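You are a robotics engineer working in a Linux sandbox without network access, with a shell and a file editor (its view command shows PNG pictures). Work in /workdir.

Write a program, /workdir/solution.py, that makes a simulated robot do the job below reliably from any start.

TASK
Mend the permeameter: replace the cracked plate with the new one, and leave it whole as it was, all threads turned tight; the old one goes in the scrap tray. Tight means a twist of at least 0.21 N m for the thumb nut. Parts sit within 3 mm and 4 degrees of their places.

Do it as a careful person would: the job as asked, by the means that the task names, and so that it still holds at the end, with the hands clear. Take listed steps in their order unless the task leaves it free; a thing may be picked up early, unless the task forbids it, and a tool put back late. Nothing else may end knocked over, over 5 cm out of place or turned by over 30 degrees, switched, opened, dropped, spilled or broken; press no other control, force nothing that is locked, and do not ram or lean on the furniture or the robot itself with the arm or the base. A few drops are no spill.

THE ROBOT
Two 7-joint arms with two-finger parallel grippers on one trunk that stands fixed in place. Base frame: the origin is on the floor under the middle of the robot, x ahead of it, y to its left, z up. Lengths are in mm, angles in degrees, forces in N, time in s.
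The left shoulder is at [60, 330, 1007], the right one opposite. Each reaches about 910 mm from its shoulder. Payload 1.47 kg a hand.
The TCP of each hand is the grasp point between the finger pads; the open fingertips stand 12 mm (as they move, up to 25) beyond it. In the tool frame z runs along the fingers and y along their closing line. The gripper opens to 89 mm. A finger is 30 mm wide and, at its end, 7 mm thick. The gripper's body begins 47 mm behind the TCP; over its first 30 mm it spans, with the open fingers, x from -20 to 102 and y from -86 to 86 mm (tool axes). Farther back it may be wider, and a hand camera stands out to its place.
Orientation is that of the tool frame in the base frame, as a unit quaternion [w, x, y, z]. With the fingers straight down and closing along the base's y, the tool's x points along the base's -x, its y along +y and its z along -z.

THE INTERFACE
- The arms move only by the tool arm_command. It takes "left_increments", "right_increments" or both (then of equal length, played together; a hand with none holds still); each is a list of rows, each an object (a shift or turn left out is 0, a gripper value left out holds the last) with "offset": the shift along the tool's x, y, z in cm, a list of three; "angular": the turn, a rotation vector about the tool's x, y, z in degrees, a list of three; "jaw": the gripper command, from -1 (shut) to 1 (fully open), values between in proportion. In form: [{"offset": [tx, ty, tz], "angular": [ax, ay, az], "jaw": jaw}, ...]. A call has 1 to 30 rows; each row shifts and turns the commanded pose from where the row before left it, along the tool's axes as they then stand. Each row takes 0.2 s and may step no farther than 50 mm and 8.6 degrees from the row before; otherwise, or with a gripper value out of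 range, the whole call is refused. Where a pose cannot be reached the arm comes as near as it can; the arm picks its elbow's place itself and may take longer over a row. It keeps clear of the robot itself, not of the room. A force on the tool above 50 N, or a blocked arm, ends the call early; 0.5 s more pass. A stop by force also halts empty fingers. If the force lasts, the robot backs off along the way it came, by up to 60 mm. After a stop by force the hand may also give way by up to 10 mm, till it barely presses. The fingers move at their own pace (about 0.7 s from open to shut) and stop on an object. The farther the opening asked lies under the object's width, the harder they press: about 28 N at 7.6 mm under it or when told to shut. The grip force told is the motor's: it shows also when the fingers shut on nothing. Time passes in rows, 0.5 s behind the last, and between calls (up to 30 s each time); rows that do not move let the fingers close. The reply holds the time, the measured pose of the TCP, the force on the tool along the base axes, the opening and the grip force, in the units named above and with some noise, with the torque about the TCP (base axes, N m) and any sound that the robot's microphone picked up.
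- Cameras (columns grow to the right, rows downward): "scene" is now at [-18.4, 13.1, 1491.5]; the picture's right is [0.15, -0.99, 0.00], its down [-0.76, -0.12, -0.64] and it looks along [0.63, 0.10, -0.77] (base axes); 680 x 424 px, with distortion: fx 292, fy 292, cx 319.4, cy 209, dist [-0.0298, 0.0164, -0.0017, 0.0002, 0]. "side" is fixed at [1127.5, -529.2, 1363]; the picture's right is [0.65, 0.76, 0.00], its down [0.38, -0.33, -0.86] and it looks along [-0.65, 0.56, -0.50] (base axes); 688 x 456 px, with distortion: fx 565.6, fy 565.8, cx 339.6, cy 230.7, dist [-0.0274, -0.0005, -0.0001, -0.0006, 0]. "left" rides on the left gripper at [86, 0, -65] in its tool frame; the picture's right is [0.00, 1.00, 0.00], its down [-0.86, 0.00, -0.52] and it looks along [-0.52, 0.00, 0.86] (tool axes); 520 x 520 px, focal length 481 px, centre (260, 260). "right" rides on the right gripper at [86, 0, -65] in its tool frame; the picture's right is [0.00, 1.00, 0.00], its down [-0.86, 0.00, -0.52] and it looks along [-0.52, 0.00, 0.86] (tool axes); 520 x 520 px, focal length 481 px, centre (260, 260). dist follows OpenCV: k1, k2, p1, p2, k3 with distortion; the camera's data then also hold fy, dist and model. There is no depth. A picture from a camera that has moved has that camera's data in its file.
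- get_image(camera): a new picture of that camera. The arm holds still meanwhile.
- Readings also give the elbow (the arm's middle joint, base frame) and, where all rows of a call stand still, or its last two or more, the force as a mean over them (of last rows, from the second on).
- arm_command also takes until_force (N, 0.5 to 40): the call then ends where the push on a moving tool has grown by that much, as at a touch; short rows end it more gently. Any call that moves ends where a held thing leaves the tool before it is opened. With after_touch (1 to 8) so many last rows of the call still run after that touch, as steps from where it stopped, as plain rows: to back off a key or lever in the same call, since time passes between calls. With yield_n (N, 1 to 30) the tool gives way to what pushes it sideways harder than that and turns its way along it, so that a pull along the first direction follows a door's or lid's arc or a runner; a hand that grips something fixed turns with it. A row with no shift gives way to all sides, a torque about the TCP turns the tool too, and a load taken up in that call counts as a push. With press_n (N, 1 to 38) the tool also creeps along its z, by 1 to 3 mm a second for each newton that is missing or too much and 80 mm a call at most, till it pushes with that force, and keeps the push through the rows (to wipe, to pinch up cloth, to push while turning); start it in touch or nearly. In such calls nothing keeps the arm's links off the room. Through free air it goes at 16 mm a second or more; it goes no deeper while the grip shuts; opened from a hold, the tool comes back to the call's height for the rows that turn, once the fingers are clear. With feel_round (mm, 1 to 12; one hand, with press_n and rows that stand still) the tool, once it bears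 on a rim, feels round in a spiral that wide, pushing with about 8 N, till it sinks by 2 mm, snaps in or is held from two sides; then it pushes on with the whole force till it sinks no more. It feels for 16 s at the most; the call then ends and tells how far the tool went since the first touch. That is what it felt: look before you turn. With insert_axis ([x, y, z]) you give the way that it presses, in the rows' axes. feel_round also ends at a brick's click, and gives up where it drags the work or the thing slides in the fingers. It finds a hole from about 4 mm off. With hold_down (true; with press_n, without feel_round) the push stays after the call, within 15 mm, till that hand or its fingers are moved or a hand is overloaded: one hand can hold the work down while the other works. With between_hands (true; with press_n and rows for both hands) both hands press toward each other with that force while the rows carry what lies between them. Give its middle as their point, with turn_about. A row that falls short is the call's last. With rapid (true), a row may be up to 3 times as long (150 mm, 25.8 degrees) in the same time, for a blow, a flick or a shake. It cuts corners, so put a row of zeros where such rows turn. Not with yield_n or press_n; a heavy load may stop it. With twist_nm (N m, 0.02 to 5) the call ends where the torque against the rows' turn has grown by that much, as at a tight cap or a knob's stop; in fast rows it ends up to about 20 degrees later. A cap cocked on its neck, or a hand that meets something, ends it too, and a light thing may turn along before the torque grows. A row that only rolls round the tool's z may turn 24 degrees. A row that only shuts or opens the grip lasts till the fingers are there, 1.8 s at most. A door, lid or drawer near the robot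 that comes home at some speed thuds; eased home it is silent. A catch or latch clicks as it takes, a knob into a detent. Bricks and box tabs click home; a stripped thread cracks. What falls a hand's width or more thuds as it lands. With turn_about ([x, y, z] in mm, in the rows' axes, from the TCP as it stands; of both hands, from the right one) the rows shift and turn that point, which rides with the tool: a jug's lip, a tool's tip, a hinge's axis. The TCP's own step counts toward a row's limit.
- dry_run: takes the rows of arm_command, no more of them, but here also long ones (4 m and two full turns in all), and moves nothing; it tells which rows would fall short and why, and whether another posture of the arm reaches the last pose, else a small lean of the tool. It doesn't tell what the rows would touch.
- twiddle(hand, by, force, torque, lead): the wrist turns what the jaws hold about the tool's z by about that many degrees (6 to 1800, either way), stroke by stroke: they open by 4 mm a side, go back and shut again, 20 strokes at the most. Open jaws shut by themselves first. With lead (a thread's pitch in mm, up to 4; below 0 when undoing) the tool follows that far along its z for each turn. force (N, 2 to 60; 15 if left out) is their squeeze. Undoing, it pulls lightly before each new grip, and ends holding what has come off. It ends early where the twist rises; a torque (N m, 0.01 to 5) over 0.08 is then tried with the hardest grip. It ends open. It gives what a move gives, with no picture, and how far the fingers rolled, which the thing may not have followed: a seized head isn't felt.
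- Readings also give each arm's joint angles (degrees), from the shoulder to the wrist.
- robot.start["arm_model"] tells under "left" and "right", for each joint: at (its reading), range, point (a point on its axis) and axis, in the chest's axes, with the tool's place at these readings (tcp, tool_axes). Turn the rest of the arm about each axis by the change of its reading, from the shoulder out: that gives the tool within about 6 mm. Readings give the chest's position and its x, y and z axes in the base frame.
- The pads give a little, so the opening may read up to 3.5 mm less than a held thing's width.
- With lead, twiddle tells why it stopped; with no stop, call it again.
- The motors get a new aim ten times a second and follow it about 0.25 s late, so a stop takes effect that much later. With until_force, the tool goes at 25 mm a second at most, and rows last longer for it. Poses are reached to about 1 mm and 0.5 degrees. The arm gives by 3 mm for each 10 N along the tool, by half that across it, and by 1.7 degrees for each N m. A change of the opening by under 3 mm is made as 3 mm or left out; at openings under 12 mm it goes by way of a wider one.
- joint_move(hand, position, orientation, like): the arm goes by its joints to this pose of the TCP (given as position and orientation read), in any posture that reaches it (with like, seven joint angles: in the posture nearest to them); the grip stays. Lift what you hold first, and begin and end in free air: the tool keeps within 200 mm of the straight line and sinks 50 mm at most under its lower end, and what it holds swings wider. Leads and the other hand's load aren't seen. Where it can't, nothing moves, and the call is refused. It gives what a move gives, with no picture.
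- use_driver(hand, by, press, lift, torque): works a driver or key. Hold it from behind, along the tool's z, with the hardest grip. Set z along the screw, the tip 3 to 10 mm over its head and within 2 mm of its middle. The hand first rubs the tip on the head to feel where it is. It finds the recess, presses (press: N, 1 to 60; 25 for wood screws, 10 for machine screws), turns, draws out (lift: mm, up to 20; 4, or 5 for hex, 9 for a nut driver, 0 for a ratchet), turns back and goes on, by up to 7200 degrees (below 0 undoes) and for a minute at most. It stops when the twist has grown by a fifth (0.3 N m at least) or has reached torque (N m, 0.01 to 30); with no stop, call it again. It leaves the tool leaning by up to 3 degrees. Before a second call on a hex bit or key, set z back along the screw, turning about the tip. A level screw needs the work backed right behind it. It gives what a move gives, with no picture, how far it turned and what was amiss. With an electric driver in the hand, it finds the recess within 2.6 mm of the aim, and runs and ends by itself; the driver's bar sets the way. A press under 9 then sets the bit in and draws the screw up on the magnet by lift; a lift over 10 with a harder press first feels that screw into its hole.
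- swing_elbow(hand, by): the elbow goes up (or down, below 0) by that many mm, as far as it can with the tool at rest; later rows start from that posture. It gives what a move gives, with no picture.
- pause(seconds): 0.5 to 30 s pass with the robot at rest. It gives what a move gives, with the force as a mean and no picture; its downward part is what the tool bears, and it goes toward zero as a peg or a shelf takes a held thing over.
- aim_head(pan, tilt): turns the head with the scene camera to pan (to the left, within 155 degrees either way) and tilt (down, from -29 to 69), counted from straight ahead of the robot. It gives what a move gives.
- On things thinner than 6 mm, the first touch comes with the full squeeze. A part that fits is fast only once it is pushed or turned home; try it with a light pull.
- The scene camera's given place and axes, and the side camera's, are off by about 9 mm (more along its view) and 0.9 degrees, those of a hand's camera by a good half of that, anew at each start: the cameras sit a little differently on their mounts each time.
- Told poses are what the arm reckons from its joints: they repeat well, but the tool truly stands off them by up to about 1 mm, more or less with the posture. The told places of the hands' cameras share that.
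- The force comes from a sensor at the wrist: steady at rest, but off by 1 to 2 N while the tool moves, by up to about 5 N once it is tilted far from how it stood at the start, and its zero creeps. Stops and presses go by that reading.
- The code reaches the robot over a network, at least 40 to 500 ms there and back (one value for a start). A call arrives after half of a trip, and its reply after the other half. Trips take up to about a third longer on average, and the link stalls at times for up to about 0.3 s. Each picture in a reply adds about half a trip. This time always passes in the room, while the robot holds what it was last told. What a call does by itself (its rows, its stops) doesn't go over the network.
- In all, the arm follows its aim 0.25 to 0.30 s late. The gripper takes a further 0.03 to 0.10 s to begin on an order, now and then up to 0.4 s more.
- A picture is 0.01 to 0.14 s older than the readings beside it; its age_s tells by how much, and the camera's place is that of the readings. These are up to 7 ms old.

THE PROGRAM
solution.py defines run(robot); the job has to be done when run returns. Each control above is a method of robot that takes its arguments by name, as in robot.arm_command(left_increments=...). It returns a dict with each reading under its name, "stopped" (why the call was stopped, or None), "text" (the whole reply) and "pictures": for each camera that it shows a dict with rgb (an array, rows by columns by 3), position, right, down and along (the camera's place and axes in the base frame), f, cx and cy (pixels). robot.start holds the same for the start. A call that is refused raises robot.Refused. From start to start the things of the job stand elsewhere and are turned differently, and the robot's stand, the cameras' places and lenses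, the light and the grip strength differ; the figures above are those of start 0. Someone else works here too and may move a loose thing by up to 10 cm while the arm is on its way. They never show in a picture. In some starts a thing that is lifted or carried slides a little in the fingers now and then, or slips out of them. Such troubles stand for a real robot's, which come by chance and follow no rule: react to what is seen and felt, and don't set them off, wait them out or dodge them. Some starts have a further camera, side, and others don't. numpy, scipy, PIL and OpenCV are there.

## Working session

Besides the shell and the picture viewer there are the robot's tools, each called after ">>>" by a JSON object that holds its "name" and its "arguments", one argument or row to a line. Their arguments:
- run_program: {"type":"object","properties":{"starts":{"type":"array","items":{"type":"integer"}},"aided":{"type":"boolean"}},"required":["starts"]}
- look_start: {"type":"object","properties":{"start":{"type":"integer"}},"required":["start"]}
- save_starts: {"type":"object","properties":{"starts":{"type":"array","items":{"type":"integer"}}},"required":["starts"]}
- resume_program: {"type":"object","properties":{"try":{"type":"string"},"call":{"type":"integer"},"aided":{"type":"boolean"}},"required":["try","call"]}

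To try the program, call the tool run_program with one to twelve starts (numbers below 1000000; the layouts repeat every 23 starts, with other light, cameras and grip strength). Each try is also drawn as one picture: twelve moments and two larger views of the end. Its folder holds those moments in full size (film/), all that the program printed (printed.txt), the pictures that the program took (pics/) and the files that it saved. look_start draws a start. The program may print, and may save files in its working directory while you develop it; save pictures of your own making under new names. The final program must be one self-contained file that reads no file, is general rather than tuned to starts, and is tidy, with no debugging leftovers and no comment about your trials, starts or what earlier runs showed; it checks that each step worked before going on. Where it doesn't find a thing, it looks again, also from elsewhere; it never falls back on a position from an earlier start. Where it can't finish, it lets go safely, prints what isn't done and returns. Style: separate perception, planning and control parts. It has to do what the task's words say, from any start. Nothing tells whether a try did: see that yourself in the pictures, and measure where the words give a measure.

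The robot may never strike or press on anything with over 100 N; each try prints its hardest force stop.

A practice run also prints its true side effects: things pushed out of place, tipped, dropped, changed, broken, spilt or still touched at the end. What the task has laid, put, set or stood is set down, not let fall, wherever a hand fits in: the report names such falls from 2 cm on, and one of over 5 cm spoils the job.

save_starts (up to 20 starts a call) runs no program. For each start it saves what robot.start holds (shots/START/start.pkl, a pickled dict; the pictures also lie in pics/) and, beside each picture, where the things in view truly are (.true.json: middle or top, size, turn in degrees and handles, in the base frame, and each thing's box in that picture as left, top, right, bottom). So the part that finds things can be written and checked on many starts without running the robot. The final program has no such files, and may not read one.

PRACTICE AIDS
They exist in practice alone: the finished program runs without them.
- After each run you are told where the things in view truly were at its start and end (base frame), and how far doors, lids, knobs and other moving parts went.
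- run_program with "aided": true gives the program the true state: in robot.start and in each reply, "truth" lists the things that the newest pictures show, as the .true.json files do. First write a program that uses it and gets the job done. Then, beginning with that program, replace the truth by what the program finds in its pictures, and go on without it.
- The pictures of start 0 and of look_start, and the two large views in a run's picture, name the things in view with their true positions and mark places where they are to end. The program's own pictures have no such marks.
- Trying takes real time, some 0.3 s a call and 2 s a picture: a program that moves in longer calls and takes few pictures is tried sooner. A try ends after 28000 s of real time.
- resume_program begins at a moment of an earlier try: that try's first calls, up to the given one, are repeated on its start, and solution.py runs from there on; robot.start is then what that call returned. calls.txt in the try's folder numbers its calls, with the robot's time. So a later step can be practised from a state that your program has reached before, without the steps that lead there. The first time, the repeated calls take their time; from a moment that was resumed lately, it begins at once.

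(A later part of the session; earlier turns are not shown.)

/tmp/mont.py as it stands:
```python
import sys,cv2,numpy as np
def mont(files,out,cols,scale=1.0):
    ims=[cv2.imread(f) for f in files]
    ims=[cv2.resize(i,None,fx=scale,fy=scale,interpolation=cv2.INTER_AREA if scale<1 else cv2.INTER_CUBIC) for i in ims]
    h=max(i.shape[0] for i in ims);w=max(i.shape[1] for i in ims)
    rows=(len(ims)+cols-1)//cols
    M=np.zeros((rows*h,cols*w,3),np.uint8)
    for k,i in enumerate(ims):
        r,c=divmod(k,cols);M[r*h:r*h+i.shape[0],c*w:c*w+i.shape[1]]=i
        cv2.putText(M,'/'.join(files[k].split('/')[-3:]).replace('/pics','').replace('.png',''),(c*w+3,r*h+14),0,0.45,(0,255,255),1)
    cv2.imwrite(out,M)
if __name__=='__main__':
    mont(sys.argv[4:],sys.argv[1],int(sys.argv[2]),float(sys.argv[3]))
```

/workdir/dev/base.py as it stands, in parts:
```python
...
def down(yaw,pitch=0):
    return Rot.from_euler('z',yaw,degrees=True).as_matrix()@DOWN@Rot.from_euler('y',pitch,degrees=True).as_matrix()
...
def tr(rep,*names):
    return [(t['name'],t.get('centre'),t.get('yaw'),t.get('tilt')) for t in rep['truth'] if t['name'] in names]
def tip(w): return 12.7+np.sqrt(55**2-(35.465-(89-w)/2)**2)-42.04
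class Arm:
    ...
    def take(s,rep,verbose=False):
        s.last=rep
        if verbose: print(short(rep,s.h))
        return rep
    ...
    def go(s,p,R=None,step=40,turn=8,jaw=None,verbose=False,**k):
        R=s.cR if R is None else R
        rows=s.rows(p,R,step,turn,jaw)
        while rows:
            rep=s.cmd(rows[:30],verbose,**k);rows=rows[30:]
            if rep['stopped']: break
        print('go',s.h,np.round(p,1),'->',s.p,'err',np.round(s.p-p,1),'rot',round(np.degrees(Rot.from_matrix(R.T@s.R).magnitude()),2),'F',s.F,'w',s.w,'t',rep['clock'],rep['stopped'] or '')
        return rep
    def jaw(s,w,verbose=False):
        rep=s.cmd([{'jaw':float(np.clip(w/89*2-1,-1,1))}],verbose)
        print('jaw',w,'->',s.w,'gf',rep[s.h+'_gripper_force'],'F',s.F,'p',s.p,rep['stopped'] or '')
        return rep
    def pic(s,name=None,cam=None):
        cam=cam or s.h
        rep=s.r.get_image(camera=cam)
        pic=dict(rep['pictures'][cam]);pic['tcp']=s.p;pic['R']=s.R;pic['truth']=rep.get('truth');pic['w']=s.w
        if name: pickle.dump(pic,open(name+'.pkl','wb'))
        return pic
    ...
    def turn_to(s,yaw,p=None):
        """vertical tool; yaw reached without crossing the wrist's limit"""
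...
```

```bash
cd /workdir; cut -c1-420 runs/008_start2/printed.txt
```

```text
   real 2.6
go left [635.  40. 920.] -> [635.1  40.4 919.5] err [ 0.1  0.4 -0.5] rot 0.33 F [ 0.1 -0.4  0. ] w 50.1 t 253.1 
go left [634.7  39.5 861.5] -> [634.6  39.1 861.7] err [-0.1 -0.4  0.2] rot 0.24 F [-0.1 -0.1  0. ] w 49.5 t 256.5 
jaw 20 -> 30.0 gf 25.1 F [ 0.4 -1.2  0.2] p [634.7  39.  861.7] 
clock: 261.0 | position: [634.6, 38.4, 862.9] | orientation: [0.002, 0.5, 0.866, 0.0] | wrist_force: [0.2, -0.5, 0.2] | moment: [0.04, 0.02, -0.01] | grip_width: 29.7 | gripper_force: 25.3 | joint angles: [68.3, 70.6, -81.1, 73.3, 69.0, 87.3, 117.1] | elbow: [210.9, 90.0, 1096.9] | left joints allow a turn about the tool's z of: [310.0, -60.0]
   real 5.2
[('cell base', [635.0, 80.0, 795.0], -91.0, 0), ('thumb nut', [559.0, 263.0, 748.0], -35.0, 0), ('thumb nut', [635.0, 40.0, 842.0], -171.0, 0)]
go left [634.7  39.5 865. ] -> [634.6  38.4 862.9] err [-0.1 -1.1 -2.1] rot 0.25 F [-0.2 -1.2  0.2] w 29.7 t 262.4 stopped in row 3 (left hand): the force on the tool changed by as much as was asked; the commanded pose now lies on the row's line, as far along as the tool got
go left [634.7  39.5 862.5] -> [634.6  38.5 862.9] err [-0.1 -1.   0.4] rot 0.13 F [ 0.1 -2.8  0.3] w 29.7 t 263.3 
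jaw 42 -> 42.0 gf 0.0 F [ 0.1 -0.6  0. ] p [634.8  40.4 862.9] 
clock: 267.6 | position: [635.0, 39.9, 862.9] | orientation: [0.002, -0.172, 0.985, 0.0] | wrist_force: [0.3, -0.7, -0.1] | moment: [0.1, 0.04, 0.01] | grip_width: 42.0 | gripper_force: 0.0 | joint angles: [59.1, 51.4, -50.9, 75.7, 39.9, 71.0, -153.7] | elbow: [223.1, 136.9, 1163.9] | left joints allow a turn about the tool's z of: [30.0, -340.0]
   real 1.6
jaw 20 -> 31.2 gf 27.9 F [ 1.2 -2.3  0.1] p [634.6  39.1 862.7] 
clock: 272.3 | position: [634.6, 38.1, 863.9] | orientation: [0.002, 0.499, 0.867, -0.001] | wrist_force: [-0.4, -4.1, -0.5] | moment: [0.02, -0.14, -0.02] | grip_width: 31.2 | gripper_force: 27.6 | joint angles: [68.2, 70.4, -80.9, 73.1, 68.8, 87.4, 117.3] | elbow: [211.9, 90.1, 1097.0] | left joints allow a turn about the tool's z of: [310.0, -60.0]
   real 5.3
[('cell base', [635.0, 80.0, 795.0], -91.0, 0), ('thumb nut', [559.0, 263.0, 748.0], -35.0, 0), ('thumb nut', [635.0, 40.0, 843.0], 107.0, 0)]
go left [634.7  39.5 865.9] -> [634.6  38.1 863.9] err [-0.1 -1.4 -2. ] rot 0.62 F [-0.1 -3.2 -0.1] w 31.2 t 273.8 stopped in row 3 (left hand): the force on the tool changed by as much as was asked; the commanded pose now lies on the row's line, as far along as the tool got
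go left [634.7  39.5 863.4] -> [634.5  38.1 863.9] err [-0.2 -1.4  0.5] rot 0.26 F [-0.3 -5.3 -0.1] w 31.2 t 274.8 
jaw 42 -> 42.0 gf 0.0 F [ 0.1 -0.1  0.1] p [634.5  38.3 863.8] 
clock: 279.5 | position: [635.1, 42.4, 863.7] | orientation: [0.001, -0.172, 0.985, -0.001] | wrist_force: [0.5, 0.3, 0.2] | moment: [-0.05, 0.07, 0.01] | grip_width: 42.0 | gripper_force: 0.0 | joint angles: [59.1, 51.3, -51.1, 75.9, 39.9, 71.0, -154.0] | elbow: [223.0, 137.1, 1165.0] | left joints allow a turn about the tool's z of: [30.0, -340.0]
   real 1.9
jaw 20 -> 32.1 gf 28.1 F [ 2.8 -3.8  0.2] p [635.2  39.2 863.7] 
clock: 284.4 | position: [634.7, 37.9, 864.6] | orientation: [0.003, 0.501, 0.866, -0.002] | wrist_force: [4.9, -6.6, -0.6] | moment: [-0.19, 0.12, -0.03] | grip_width: 32.1 | gripper_force: 28.1 | joint angles: [68.3, 70.2, -80.9, 73.2, 68.8, 87.2, 117.0] | elbow: [210.9, 90.1, 1097.9] | left joints allow a turn about the tool's z of: [310.0, -60.0]
   real 5.1
[('cell base', [635.0, 80.0, 795.0], -91.0, 0), ('thumb nut', [559.0, 263.0, 748.0], -35.0, 0), ('thumb nut', [635.0, 40.0, 844.0], 25.0, 0)]
go left [634.7  39.5 866.9] -> [634.2  37.9 864.6] err [-0.5 -1.6 -2.3] rot 0.58 F [ 0.3 -1.4  0.2] w 32.1 t 285.9 stopped in row 3 (left hand): the force on the tool changed by as much as was asked; the commanded pose now lies on the row's line, as far along as the tool got
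go left [634.7  39.5 864.4] -> [634.2  37.9 864.6] err [-0.5 -1.6  0.2] rot 0.26 F [ 0.8 -3.6 -0.1] w 32.1 t 286.9 
jaw 42 -> 42.0 gf 0.0 F [ 0.1 -0.4 -0.4] p [634.7  39.9 865. ] 
clock: 291.1 | position: [635.2, 40.1, 865.0] | orientation: [-0.001, -0.174, 0.985, -0.004] | wrist_force: [0.0, -0.5, 0.0] | moment: [0.07, 0.01, 0.01] | grip_width: 42.0 | gripper_force: 0.0 | joint angles: [58.8, 51.3, -50.9, 75.4, 40.2, 71.4, -153.8] | elbow: [224.1, 138.0, 1163.9] | left joints allow a turn about the tool's z of: [30.0, -340.0]
   real 1.8
jaw 20 -> 31.5 gf 28.0 F [ 0.1 -0.6  0. ] p [635.1  39.4 865.1] 
clock: 295.4 | position: [634.1, 37.4, 866.1] | orientation: [0.005, 0.5, 0.866, -0.002] | wrist_force: [1.0, -3.0, -0.2] | moment: [0.07, 0.0, -0.02] | grip_width: 31.5 | gripper_force: 28.3 | joint angles: [68.6, 70.1, -81.1, 73.6, 68.9, 87.1, 117.0] | elbow: [210.0, 90.2, 1099.0] | left joints allow a turn about the tool's z of: [310.0, -60.0]
   real 4.7
[('cell base', [635.0, 80.0, 795.0], -91.0, 0), ('thumb nut', [559.0, 263.0, 748.0], -35.0, 0), ('thumb nut', [634.0, 40.0, 845.0], -55.0, 0)]
go left [634.7  39.5 867.9] -> [634.   37.4 866.1] err [-0.7 -2.1 -1.8] rot 0.63 F [-0.6 -2.8 -0.3] w 31.5 t 297.1 stopped in row 3 (left hand): the force on the tool changed by as much as was asked; the commanded pose now lies on the row's line, as far along as the tool got
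go left [634.7  39.5 865.4] -> [634.   37.5 866.1] err [-0.7 -2.   0.7] rot 0.23 F [-0.8 -6.1  0.9] w 31.5 t 298.0 
jaw 42 -> 41.7 gf 0.0 F [ 0.1 -0.3  0. ] p [634.   37.5 866.1] 
clock: 303.1 | position: [635.8, 41.9, 865.2] | orientation: [0.0, -0.173, 0.985, -0.004] | wrist_force: [0.0, -0.7, -0.3] | moment: [0.1, 0.02, 0.0] | grip_width: 41.7 | gripper_force: 0.1 | joint angles: [58.7, 51.0, -50.6, 75.7, 39.8, 71.1, -153.9] | elbow: [224.0, 138.9, 1166.0] | left joints allow a turn about the tool's z of: [30.0, -340.0]
   real 2.3
jaw 20 -> 30.9 gf 28.0 F [ 2.3 -3.4 -0.2] p [636.2  39.9 865.6] 
clock: 307.6 | position: [635.6, 36.7, 866.8] | orientation: [0.009, 0.501, 0.866, -0.001] | wrist_force: [3.1, -7.5, -1.6] | moment: [0.15, -0.16, -0.02] | grip_width: 30.0 | gripper_force: 24.9 | joint angles: [68.7, 69.9, -80.9, 73.7, 68.8, 86.5, 116.9] | elbow: [209.2, 90.0, 1099.8] | left joints allow a turn about the tool's z of: [310.0, -60.0]
   real 5.4
[('cell base', [636.0, 80.0, 795.0], -91.0, 0), ('thumb nut', [559.0, 263.0, 748.0], -35.0, 0), ('thumb nut', [635.0, 40.0, 846.0], -129.0, 0)]
go left [634.7  39.5 868.9] -> [634.9  36.9 866.9] err [ 0.2 -2.6 -2. ] rot 0.38 F [-0.7 -1.  -0.6] w 30.0 t 309.2 stopped in row 3 (left hand): the force on the tool changed by as much as was asked; the commanded pose now lies on the row's line, as far along as the tool got
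go left [634.7  39.5 866.4] -> [634.8  36.9 866.9] err [ 0.1 -2.6  0.5] rot 0.28 F [ 3.4 -5.9 -0.3] w 30.0 t 310.1 
jaw 42 -> 42.0 gf 0.0 F [ 0.2 -0.8 -0.3] p [634.9  36.8 866.9] 
clock: 315.0 | position: [634.2, 39.7, 866.2] | orientation: [0.006, -0.171, 0.985, -0.008] | wrist_force: [0.4, -0.1, -0.2] | moment: [0.02, 0.07, 0.01] | grip_width: 42.0 | gripper_force: 0.0 | joint angles: [59.5, 50.1, -50.4, 77.2, 39.5, 69.5, -154.0] | elbow: [220.0, 139.0, 1169.0] | left joints allow a turn about the tool's z of: [30.0, -340.0]
   real 2.1
jaw 20 -> 30.9 gf 27.8 F [ 1.3 -2.4  0.3] p [634.3  38.9 866.8] 
clock: 319.5 | position: [633.6, 38.6, 868.2] | orientation: [0.009, 0.5, 0.866, 0.0] | wrist_force: [-3.4, -1.8, 0.0] | moment: [0.11, -0.04, -0.03] | grip_width: 29.7 | gripper_force: 24.8 | joint angles: [69.1, 69.6, -81.0, 74.5, 68.6, 86.4, 116.7] | elbow: [207.1, 89.1, 1101.0] | left joints allow a turn about the tool's z of: [310.0, -60.0]
   real 5.2
[('cell base', [635.0, 80.0, 795.0], -91.0, 0), ('thumb nut', [559.0, 263.0, 748.0], -35.0, 0), ('thumb nut', [635.0, 40.0, 847.0], 144.0, 0)]
go left [634.7  39.5 869.8] -> [633.6  38.6 868.2] err [-1.1 -0.9 -1.6] rot 0.16 F [-0.9 -1.5 -0.5] w 29.7 t 321.1 stopped in row 3 (left hand): the force on the tool changed by as much as was asked; the commanded pose now lies on the row's line, as far along as the tool got
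go left [634.7  39.5 867.3] -> [633.9  38.7 868.2] err [-0.8 -0.8  0.9] rot 0.3 F [-6.8 -1.4  2.4] w 29.7 t 322.1 
jaw 42 -> 42.0 gf 0.1 F [ 0.2 -0.6  0.1] p [633.6  38.7 868.3] 
clock: 327.3 | position: [635.9, 39.9, 867.5] | orientation: [0.005, -0.172, 0.985, -0.005] | wrist_force: [0.4, -0.4, 0.1] | moment: [0.04, 0.06, 0.01] | grip_width: 42.0 | gripper_force: 0.1 | joint angles: [59.1, 50.4, -50.5, 76.4, 39.5, 70.2, -153.8] | elbow: [221.9, 138.9, 1168.0] | left joints allow a turn about the tool's z of: [30.0, -340.0]
   real 2.1
jaw 20 -> 31.2 gf 27.8 F [ 1.7 -2.7 -0.2] p [635.8  39.2 867.2] 
clock: 331.8 | position: [636.0, 36.1, 868.2] | orientation: [0.012, 0.502, 0.865, -0.003] | wrist_force: [3.2, -6.5, -0.3] | moment: [0.01, 0.05, -0.03] | grip_width: 30.9 | gripper_force: 27.1 | joint angles: [68.8, 69.5, -80.6, 74.1, 68.8, 86.1, 116.6] | elbow: [209.0, 90.1, 1102.1] | left joints allow a turn about the tool's z of: [310.0, -60.0]
   real 4.7
[('cell base', [636.0, 79.0, 795.0], -90.0, 0), ('thumb nut', [559.0, 263.0, 748.0], -35.0, 0), ('thumb nut', [636.0, 39.0, 848.0], 60.0, 0)]
go left [634.7  39.5 870.8] -> [635.1  36.  868. ] err [ 0.4 -3.5 -2.8] rot 0.42 F [ 0.1 -1.2  0.1] w 30.9 t 333.3 stopped in row 3 (left hand): the force on the tool changed by as much as was asked; the commanded pose now lies on the row's line, as far along as the tool got
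go left [634.7  39.5 868.3] -> [635.1  36.1 868. ] err [ 0.4 -3.4 -0.3] rot 0.41 F [ 3.9 -5.5  0.1] w 30.9 t 334.3 
jaw 42 -> 41.7 gf 0.0 F [ 0.  -0.3 -0.1] p [635.1  36.2 868.1] 
clock: 339.0 | position: [634.8, 39.7, 868.3] | orientation: [0.007, -0.17, 0.985, -0.011] | wrist_force: [0.8, -0.5, -0.1] | moment: [0.08, 0.12, 0.01] | grip_width: 41.7 | gripper_force: 0.2 | joint angles: [59.4, 49.6, -50.3, 77.5, 39.6, 69.3, -154.3] | elbow: [220.2, 140.0, 1171.0] | left joints allow a turn about the tool's z of: [30.0, -340.0]
   real 1.8
jaw 20 -> 32.1 gf 27.6 F [ 2.2 -3.1 -0.3] p [635.4  38.4 868.8] 
clock: 343.4 | position: [634.7, 36.9, 870.5] | orientation: [0.015, 0.501, 0.866, -0.005] | wrist_force: [1.4, -4.2, -0.6] | moment: [0.01, -0.03, 0.01] | grip_width: 31.5 | gripper_force: 27.6 | joint angles: [69.3, 68.9, -80.6, 75.1, 68.7, 85.7, 116.5] | elbow: [206.0, 90.0, 1103.9] | left joints allow a turn about the tool's z of: [310.0, -60.0]
   real 5.0
[('cell base', [635.0, 79.0, 795.0], -91.0, 0), ('thumb nut', [559.0, 263.0, 748.0], -35.0, 0), ('thumb nut', [635.0, 39.0, 849.0], -21.0, 2)]
go left [634.6  39.6 871.8] -> [634.5  37.2 872.1] err [-0.1 -2.4  0.3] rot 0.41 F [ 0.6 -4.4 -1.2] w 31.5 t 344.7 
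```

```bash
cd /workdir/dev; cat > e5.py <<'E'
ALL=('thumb nut','cell base','cell head','brass soil ring','cracked plate','new plate')
def weigh(L):
    L.take(L.r.pause(seconds=0.5),True)
def run(robot):
    L=Arm(robot,'left')
    L.go([635,39.5,905],down(300),step=5)
    L.pic('a0')
    L.turn_to(269,[560,200,905])
    L.go([560,200,775]);L.go([560,200,755],step=2,until_force=2)
    L.jaw(50);L.go([560,200,930],down(269));weigh(L)
    L.go([635.3,89.3,930],down(269));L.pic('a1')
    L.jaw(75)
    L.go([635.3,89.3,813+tip(58)],step=10,until_force=5)
    L.pic('a2')
    L.jaw(20);L.pic('a3')
    L.go([635.3,89.3,890],step=4,until_force=15);weigh(L);L.pic('a4')
    L.go([635.3,89.3,930]);L.pic('a5')
    L.go([680,260,930]);L.pic('a6')
    L.go([680,260,772]);L.go([680,260,755],step=2,until_force=2);weigh(L)
    L.jaw(80);L.go([680,260,830],down(269));L.pic('a7')
    L.go([680,260,930]);L.pic('a8')
    L.go([635.3,89.3,930],down(269));L.pic('a9')
    L.jaw(70)
    L.go([635.3,89.3,790+tip(54)],step=10,until_force=5);L.pic('b0')
    L.jaw(20);L.pic('b1')
    L.go([635.3,89.3,850],step=4,until_force=15);weigh(L);L.pic('b2')
    L.go([635.3,89.3,900]);L.pic('b3')
    L.go([730,150,900]);L.go([730,150,790]);L.go([730,150,760],step=2,until_force=2);weigh(L)
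    L.jaw(75);L.go([730,150,860],down(269));L.pic('b4')
    L.go([720,150,900]);L.pic('b5')
    L.go([635.3,89.3,900],down(269));L.pic('b6')
    L.jaw(66)
    L.go([635.3,89.3,830],step=10,until_force=5);L.pic('b7')
    L.go([635.3,89.3,763+tip(54)],step=4,until_force=5);L.pic('b8')
    L.jaw(20);L.pic('b9')
    L.go([635.3,89.3,820],step=4,until_force=15);weigh(L);L.pic('c0')
    L.go([635.3,89.3,900]);L.pic('c1')
    print(tr(L.last,*ALL))
E
cat base.py e5.py > ../solution.py; tail -2 ../runs/008_start2/calls.txt
```

```text
112 344.7 s arm_command
113 344.9 s get_image
```

>>> {"name": "resume_program", "arguments": {
  "try": "008_start2",
  "call": 112,
  "aided": true
}}

```text
start 2: the program ran to its end; ended at 431 s after 66 calls; force stops 0; side effects: wj plate old is still touched; picture: runs/009_start2/film.png
truly, at the start (base frame, mm): cell base middle [636.0, 80.0, 795.0], turned -91.0 degrees; new plate middle [547.0, -64.0, 744.0], turned -99.0 degrees; brass soil ring middle [636.0, 90.0, 791.0], turned -91.0 degrees; cell head middle [636.0, 90.0, 832.0], turned -91.0 degrees; thumb nut middle [637.0, 140.0, 841.0], turned -91.0 degrees; thumb nut middle [635.0, 40.0, 841.0], turned -91.0 degrees; cracked plate middle [636.0, 90.0, 766.0], turned -91.0 degrees; scrap top [760.0, -170.0, 744.0], turned -90.0 degrees
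truly, at the end (base frame, mm): cell base middle [635.0, 79.0, 795.0], turned -91.0 degrees; new plate middle [547.0, -64.0, 744.0], turned -99.0 degrees; brass soil ring middle [730.0, 150.0, 760.0], turned -91.0 degrees; cell head middle [679.0, 260.0, 761.0], turned -91.0 degrees; thumb nut middle [559.0, 263.0, 748.0], turned -35.0 degrees; thumb nut middle [561.0, 207.0, 748.0], turned -53.0 degrees; cracked plate middle [635.0, 89.0, 881.0], turned -91.0 degrees; scrap top [760.0, -170.0, 744.0], turned -90.0 degrees; scrap tray middle [760.0, -170.0, 754.0], turned -90.0 degrees; cell leaflet middle [1009.0, -5.0, 873.0], turned -85.0 degrees
.2 -0.6 -3.1] w 54.0 t 401.1 
go left [730 150 900] -> [729.9 149.3 898.3] err [-0.1 -0.7 -1.7] rot 0.29 F [-0.9 -0.9 -2. ] w 54.0 t 402.9 
go left [730 150 790] -> [729.4 149.1 789. ] err [-0.6 -0.9 -1. ] rot 0.16 F [-0.1 -0.7 -2.3] w 54.0 t 404.4 
go left [730 150 760] -> [729.7 150.  781.5] err [-0.3  0.  21.5] rot 0.16 F [ 0.2 -0.7 -2.2] w 54.0 t 406.4 stopped in row 6 (left hand): the force on the tool changed by as much as was asked; the commanded pose now lies on the row's line, as far along as the tool got
clock: 407.6 | position: [729.9, 149.9, 781.8] | orientation: [-0.001, 0.713, 0.701, -0.001] | wrist_force: [0.1, -0.7, -2.4] | mean force: [0.16, -0.73, -2.31] | moment: [0.11, 0.02, 0.01] | grip_width: 54.0 | gripper_force: 28.1 | joint angles: [42.9, 77.5, -69.2, 54.1, 67.5, 81.3, 81.8] | elbow: [306.1, 169.2, 1052.1]
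jaw 75 -> 75.3 gf 0.0 F [ 0.  -0.8 -0.1] p [730.  149.9 782. ] 
go left [730 150 860] -> [729.9 150.1 859.3] err [-0.1  0.1 -0.7] rot 0.16 F [ 0.3 -0.8 -0.9] w 75.3 t 409.9 
go left [720 150 900] -> [719.9 149.8 899.5] err [-0.1 -0.2 -0.5] rot 0.12 F [ 0.1 -0.7 -0.1] w 75.3 t 411.4 
go left [635.3  89.3 900. ] -> [634.8  89.2 899.6] err [-0.5 -0.1 -0.4] rot 0.12 F [ 0.2 -0.6 -0.2] w 75.3 t 413.8 
jaw 66 -> 66.3 gf 0.0 F [ 0.2 -0.4 -0.3] p [634.8  88.9 899.7] 
go left [635.3  89.3 830. ] -> [635.1  89.1 829.1] err [-0.2 -0.2 -0.9] rot 0.12 F [ 0.1 -0.6  0. ] w 66.3 t 419.6 
go left [635.3  89.3 785.6] -> [635.4  88.8 785. ] err [ 0.1 -0.5 -0.6] rot 0.12 F [ 0.4 -0.6 -0.1] w 66.3 t 423.1 
jaw 20 -> 54.0 gf 27.9 F [ 0.1 -0.6  0.2] p [635.4  88.6 785.5] 
go left [635.3  89.3 820. ] -> [634.7  88.9 819.3] err [-0.6 -0.4 -0.7] rot 0.12 F [-0.1 -0.7 -0.4] w 54.0 t 427.7 
clock: 428.9 | position: [634.8, 89.0, 819.0] | orientation: [0.001, 0.713, 0.701, 0.0] | wrist_force: [-0.1, -0.7, -0.5] | mean force: [-0.08, -0.66, -0.49] | moment: [0.11, -0.01, 0.0] | grip_width: 54.0 | gripper_force: 27.4 | joint angles: [67.8, 67.4, -73.6, 82.9, 65.1, 77.8, 79.9] | elbow: [211.0, 92.8, 1105.8]
go left [635.3  89.3 900. ] -> [634.2  88.5 899.8] err [-1.1 -0.8 -0.2] rot 0.21 F [ 0.2 -0.8 -0.7] w 54.0 t 430.6 
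[('cell base', [635.0, 79.0, 795.0], -91.0, 0), ('new plate', [547.0, -64.0, 744.0], -99.0, 0), ('brass soil ring', [730.0, 150.0, 760.0], -91.0, 0), ('cell head', [679.0, 260.0, 761.0], -91.0, 0), ('thumb nut', [559.0, 263.0, 748.0], -35.0, 0), ('thumb nut', [561.0, 207.0, 748.0], -53.0, 0), ('cracked plate', [634.0, 89.0, 881.0], -91.0, 0)]
```

```bash
cd /workdir; cut -c1-330 runs/009_start2/printed.txt; python3 /tmp/mont.py view/a.png 4 1.0 $(ls runs/009_start2/pics/*_left.png | tail -22 | head -12);python3 /tmp/mont.py view/b.png 4 1.0 $(ls runs/009_start2/pics/*_left.png | tail -10)
```

```text
go left [635.   39.5 905. ] -> [635.7  42.2 905.3] err [0.7 2.7 0.3] rot 0.57 F [ 0.2 -0.5 -0.1] w 31.5 t 346.8 
   real 1.5
go left [560. 200. 905.] -> [560.  202.2 905.8] err [0.  2.2 0.8] rot 0.37 F [ 0.5 -0.7 -0.1] w 31.5 t 350.1 
go left [560 200 775] -> [560.5 203.5 775.3] err [0.5 3.5 0.3] rot 0.42 F [ 0.1 -0.7 -0.5] w 31.5 t 351.7 
go left [560 200 755] -> [561.4 203.8 769. ] err [ 1.4  3.8 14. ] rot 0.42 F [ 0.2 -0.4  0. ] w 31.5 t 353.6 stopped in row 6 (left hand): the force on the tool changed by as much as was asked; the commanded pose now lies on the row's line, as far along as the tool got
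jaw 50 -> 49.5 gf 0.1 F [ 0.  -0.5 -0.3] p [560.2 203.8 769.1] 
go left [560 200 930] -> [558.5 200.  929.8] err [-1.5  0.  -0.2] rot 0.31 F [ 0.3 -0.5 -0.3] w 49.5 t 356.5 
clock: 357.8 | position: [558.7, 200.1, 929.3] | orientation: [-0.001, 0.715, 0.7, 0.001] | wrist_force: [0.3, -0.6, 0.0] | mean force: [0.26, -0.53, -0.03] | moment: [0.08, 0.06, 0.01] | grip_width: 49.5 | gripper_force: 0.0 | joint angles: [82.2, 56.8, -93.2, 105.8, 57.0, 83.9, 66.0] | elbow: [145.0, 96.0, 1170.0]
go left [635.3  89.3 930. ] -> [634.2  89.4 929.7] err [-1.1  0.1 -0.3] rot 0.43 F [ 0.2 -0.2  0. ] w 49.5 t 359.3 
jaw 75 -> 74.7 gf 0.0 F [ 0.2 -0.5 -0.5] p [633.7  88.9 930. ] 
go left [635.3  89.3 834.9] -> [634.1  88.8 835.3] err [-1.2 -0.5  0.4] rot 0.27 F [ 0.2 -0.4  0. ] w 74.7 t 365.3 
jaw 20 -> 57.9 gf 28.2 F [ 1.6 -0.3  0.3] p [634.7  88.9 835.9] 
go left [635.3  89.3 890. ] -> [634.   89.  889.5] err [-1.3 -0.3 -0.5] rot 0.33 F [ 0.2 -0.5 -2.2] w 57.9 t 370.7 
clock: 371.9 | position: [633.9, 88.9, 889.1] | orientation: [-0.001, 0.715, 0.7, 0.002] | wrist_force: [0.2, -0.6, -2.2] | mean force: [0.23, -0.55, -2.29] | moment: [0.09, 0.04, 0.01] | grip_width: 57.9 | gripper_force: 28.3 | joint angles: [68.1, 64.2, -79.7, 79.1, 62.4, 85.6, 81.2] | elbow: [207.9, 100.9, 1126.0]
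go left [635.3  89.3 930. ] -> [633.9  89.6 929.4] err [-1.4  0.3 -0.6] rot 0.39 F [ 0.4 -1.1 -2.4] w 57.9 t 373.2 
go left [680 260 930] -> [678.7 259.4 929.5] err [-1.3 -0.6 -0.5] rot 0.16 F [-0.4 -0.2 -2.4] w 57.9 t 375.4 
go left [680 260 772] -> [679.2 260.5 772.9] err [-0.8  0.5  0.9] rot 0.26 F [ 0.1 -0.9 -1.5] w 57.9 t 377.3 
go left [680 260 755] -> [679.3 260.1 765.1] err [-0.7  0.1 10.1] rot 0.12 F [ 0.3 -0.7 -2.1] w 57.9 t 379.2 stopped in row 6 (left hand): the force on the tool changed by as much as was asked; the commanded pose now lies on the row's line, as far along as the tool got
clock: 380.4 | position: [679.4, 260.1, 765.3] | orientation: [0.001, 0.713, 0.701, 0.0] | wrist_force: [0.3, -0.7, -2.1] | mean force: [0.27, -0.75, -2.1] | moment: [0.1, 0.06, 0.01] | grip_width: 57.9 | gripper_force: 28.2 | joint angles: [51.1, 72.4, -71.1, 83.6, 69.7, 74.1, 62.4] | elbow: [277.0, 140.0, 1079.0]
jaw 80 -> 80.4 gf 0.1 F [ 0.3 -0.9 -0.2] p [679.5 260.  765.5] 
go left [680 260 830] -> [679.6 259.4 829.9] err [-0.4 -0.6 -0.1] rot 0.12 F [ 0.4 -0.6 -0.1] w 80.4 t 382.9 
go left [680 260 930] -> [679.5 260.  929.9] err [-0.5  0.  -0.1] rot 0.16 F [ 0.1 -0.9 -0.4] w 80.4 t 384.5 
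go left [635.3  89.3 930. ] -> [635.4  89.4 929.6] err [ 0.1  0.1 -0.4] rot 0.16 F [ 0.3 -0.9  0. ] w 80.4 t 386.6 
jaw 70 -> 70.5 gf 0.0 F [ 0.4 -0.8 -0.1] p [635.3  88.7 929.4] 
go left [635.3  89.3 812.6] -> [634.9  88.8 812.1] err [-0.4 -0.5 -0.5] rot 0.16 F [ 0.1 -0.8 -0.2] w 70.5 t 393.5 
jaw 20 -> 54.0 gf 28.1 F [ 0.6 -0.7  0.1] p [634.9  88.9 812.3] 
go left [635.3  89.3 850. ] -> [634.8  88.5 849.2] err [-0.5 -0.8 -0.8] rot 0.16 F [ 0.3 -0.9 -2.4] w 54.0 t 398.4 
clock: 399.6 | position: [634.8, 88.5, 849.1] | orientation: [-0.001, 0.713, 0.701, -0.001] | wrist_force: [0.1, -0.7, -2.5] | mean force: [0.13, -0.77, -2.42] | moment: [0.11, 0.03, 0.0] | grip_width: 54.0 | gripper_force: 28.3 | joint angles: [68.0, 66.8, -77.1, 81.0, 64.8, 82.0, 80.4] | elbow: [209.9, 95.0, 1112.0]
go left [635.3  89.3 900. ] -> [634.9  88.  898.6] err [-0.4 -1.3 -1.4] rot 0.21 F [-0.2 -0.6 -3.1] w 54.0 t 401.1 
go left [730 150 900] -> [729.9 149.3 898.3] err [-0.1 -0.7 -1.7] rot 0.29 F [-0.9 -0.9 -2. ] w 54.0 t 402.9 
go left [730 150 790] -> [729.4 149.1 789. ] err [-0.6 -0.9 -1. ] rot 0.16 F [-0.1 -0.7 -2.3] w 54.0 t 404.4 
go left [730 150 760] -> [729.7 150.  781.5] err [-0.3  0.  21.5] rot 0.16 F [ 0.2 -0.7 -2.2] w 54.0 t 406.4 stopped in row 6 (left hand): the force on the tool changed by as much as was asked; the commanded pose now lies on the row's line, as far along as the tool got
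clock: 407.6 | position: [729.9, 149.9, 781.8] | orientation: [-0.001, 0.713, 0.701, -0.001] | wrist_force: [0.1, -0.7, -2.4] | mean force: [0.16, -0.73, -2.31] | moment: [0.11, 0.02, 0.01] | grip_width: 54.0 | gripper_force: 28.1 | joint angles: [42.9, 77.5, -69.2, 54.1, 67.5, 81.3, 81.8] | elbow: [306.1, 169.2, 1052.1]
jaw 75 -> 75.3 gf 0.0 F [ 0.  -0.8 -0.1] p [730.  149.9 782. ] 
go left [730 150 860] -> [729.9 150.1 859.3] err [-0.1  0.1 -0.7] rot 0.16 F [ 0.3 -0.8 -0.9] w 75.3 t 409.9 
go left [720 150 900] -> [719.9 149.8 899.5] err [-0.1 -0.2 -0.5] rot 0.12 F [ 0.1 -0.7 -0.1] w 75.3 t 411.4 
go left [635.3  89.3 900. ] -> [634.8  89.2 899.6] err [-0.5 -0.1 -0.4] rot 0.12 F [ 0.2 -0.6 -0.2] w 75.3 t 413.8 
jaw 66 -> 66.3 gf 0.0 F [ 0.2 -0.4 -0.3] p [634.8  88.9 899.7] 
go left [635.3  89.3 830. ] -> [635.1  89.1 829.1] err [-0.2 -0.2 -0.9] rot 0.12 F [ 0.1 -0.6  0. ] w 66.3 t 419.6 
go left [635.3  89.3 785.6] -> [635.4  88.8 785. ] err [ 0.1 -0.5 -0.6] rot 0.12 F [ 0.4 -0.6 -0.1] w 66.3 t 423.1 
jaw 20 -> 54.0 gf 27.9 F [ 0.1 -0.6  0.2] p [635.4  88.6 785.5] 
go left [635.3  89.3 820. ] -> [634.7  88.9 819.3] err [-0.6 -0.4 -0.7] rot 0.12 F [-0.1 -0.7 -0.4] w 54.0 t 427.7 
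clock: 428.9 | position: [634.8, 89.0, 819.0] | orientation: [0.001, 0.713, 0.701, 0.0] | wrist_force: [-0.1, -0.7, -0.5] | mean force: [-0.08, -0.66, -0.49] | moment: [0.11, -0.01, 0.0] | grip_width: 54.0 | gripper_force: 27.4 | joint angles: [67.8, 67.4, -73.6, 82.9, 65.1, 77.8, 79.9] | elbow: [211.0, 92.8, 1105.8]
go left [635.3  89.3 900. ] -> [634.2  88.5 899.8] err [-1.1 -0.8 -0.2] rot 0.21 F [ 0.2 -0.8 -0.7] w 54.0 t 430.6 
[('cell base', [635.0, 79.0, 795.0], -91.0, 0), ('new plate', [547.0, -64.0, 744.0], -99.0, 0), ('brass soil ring', [730.0, 150.0, 760.0], -91.0, 0), ('cell head', [679.0, 260.0, 761.0], -91.0, 0), ('thumb nut', [559.0, 263.0, 748.0], -35.0, 0), ('thumb nut', [561.0, 207.0, 748.0], -53.0, 0), ('cracked plate', [634.0, 89.0, 881.
```

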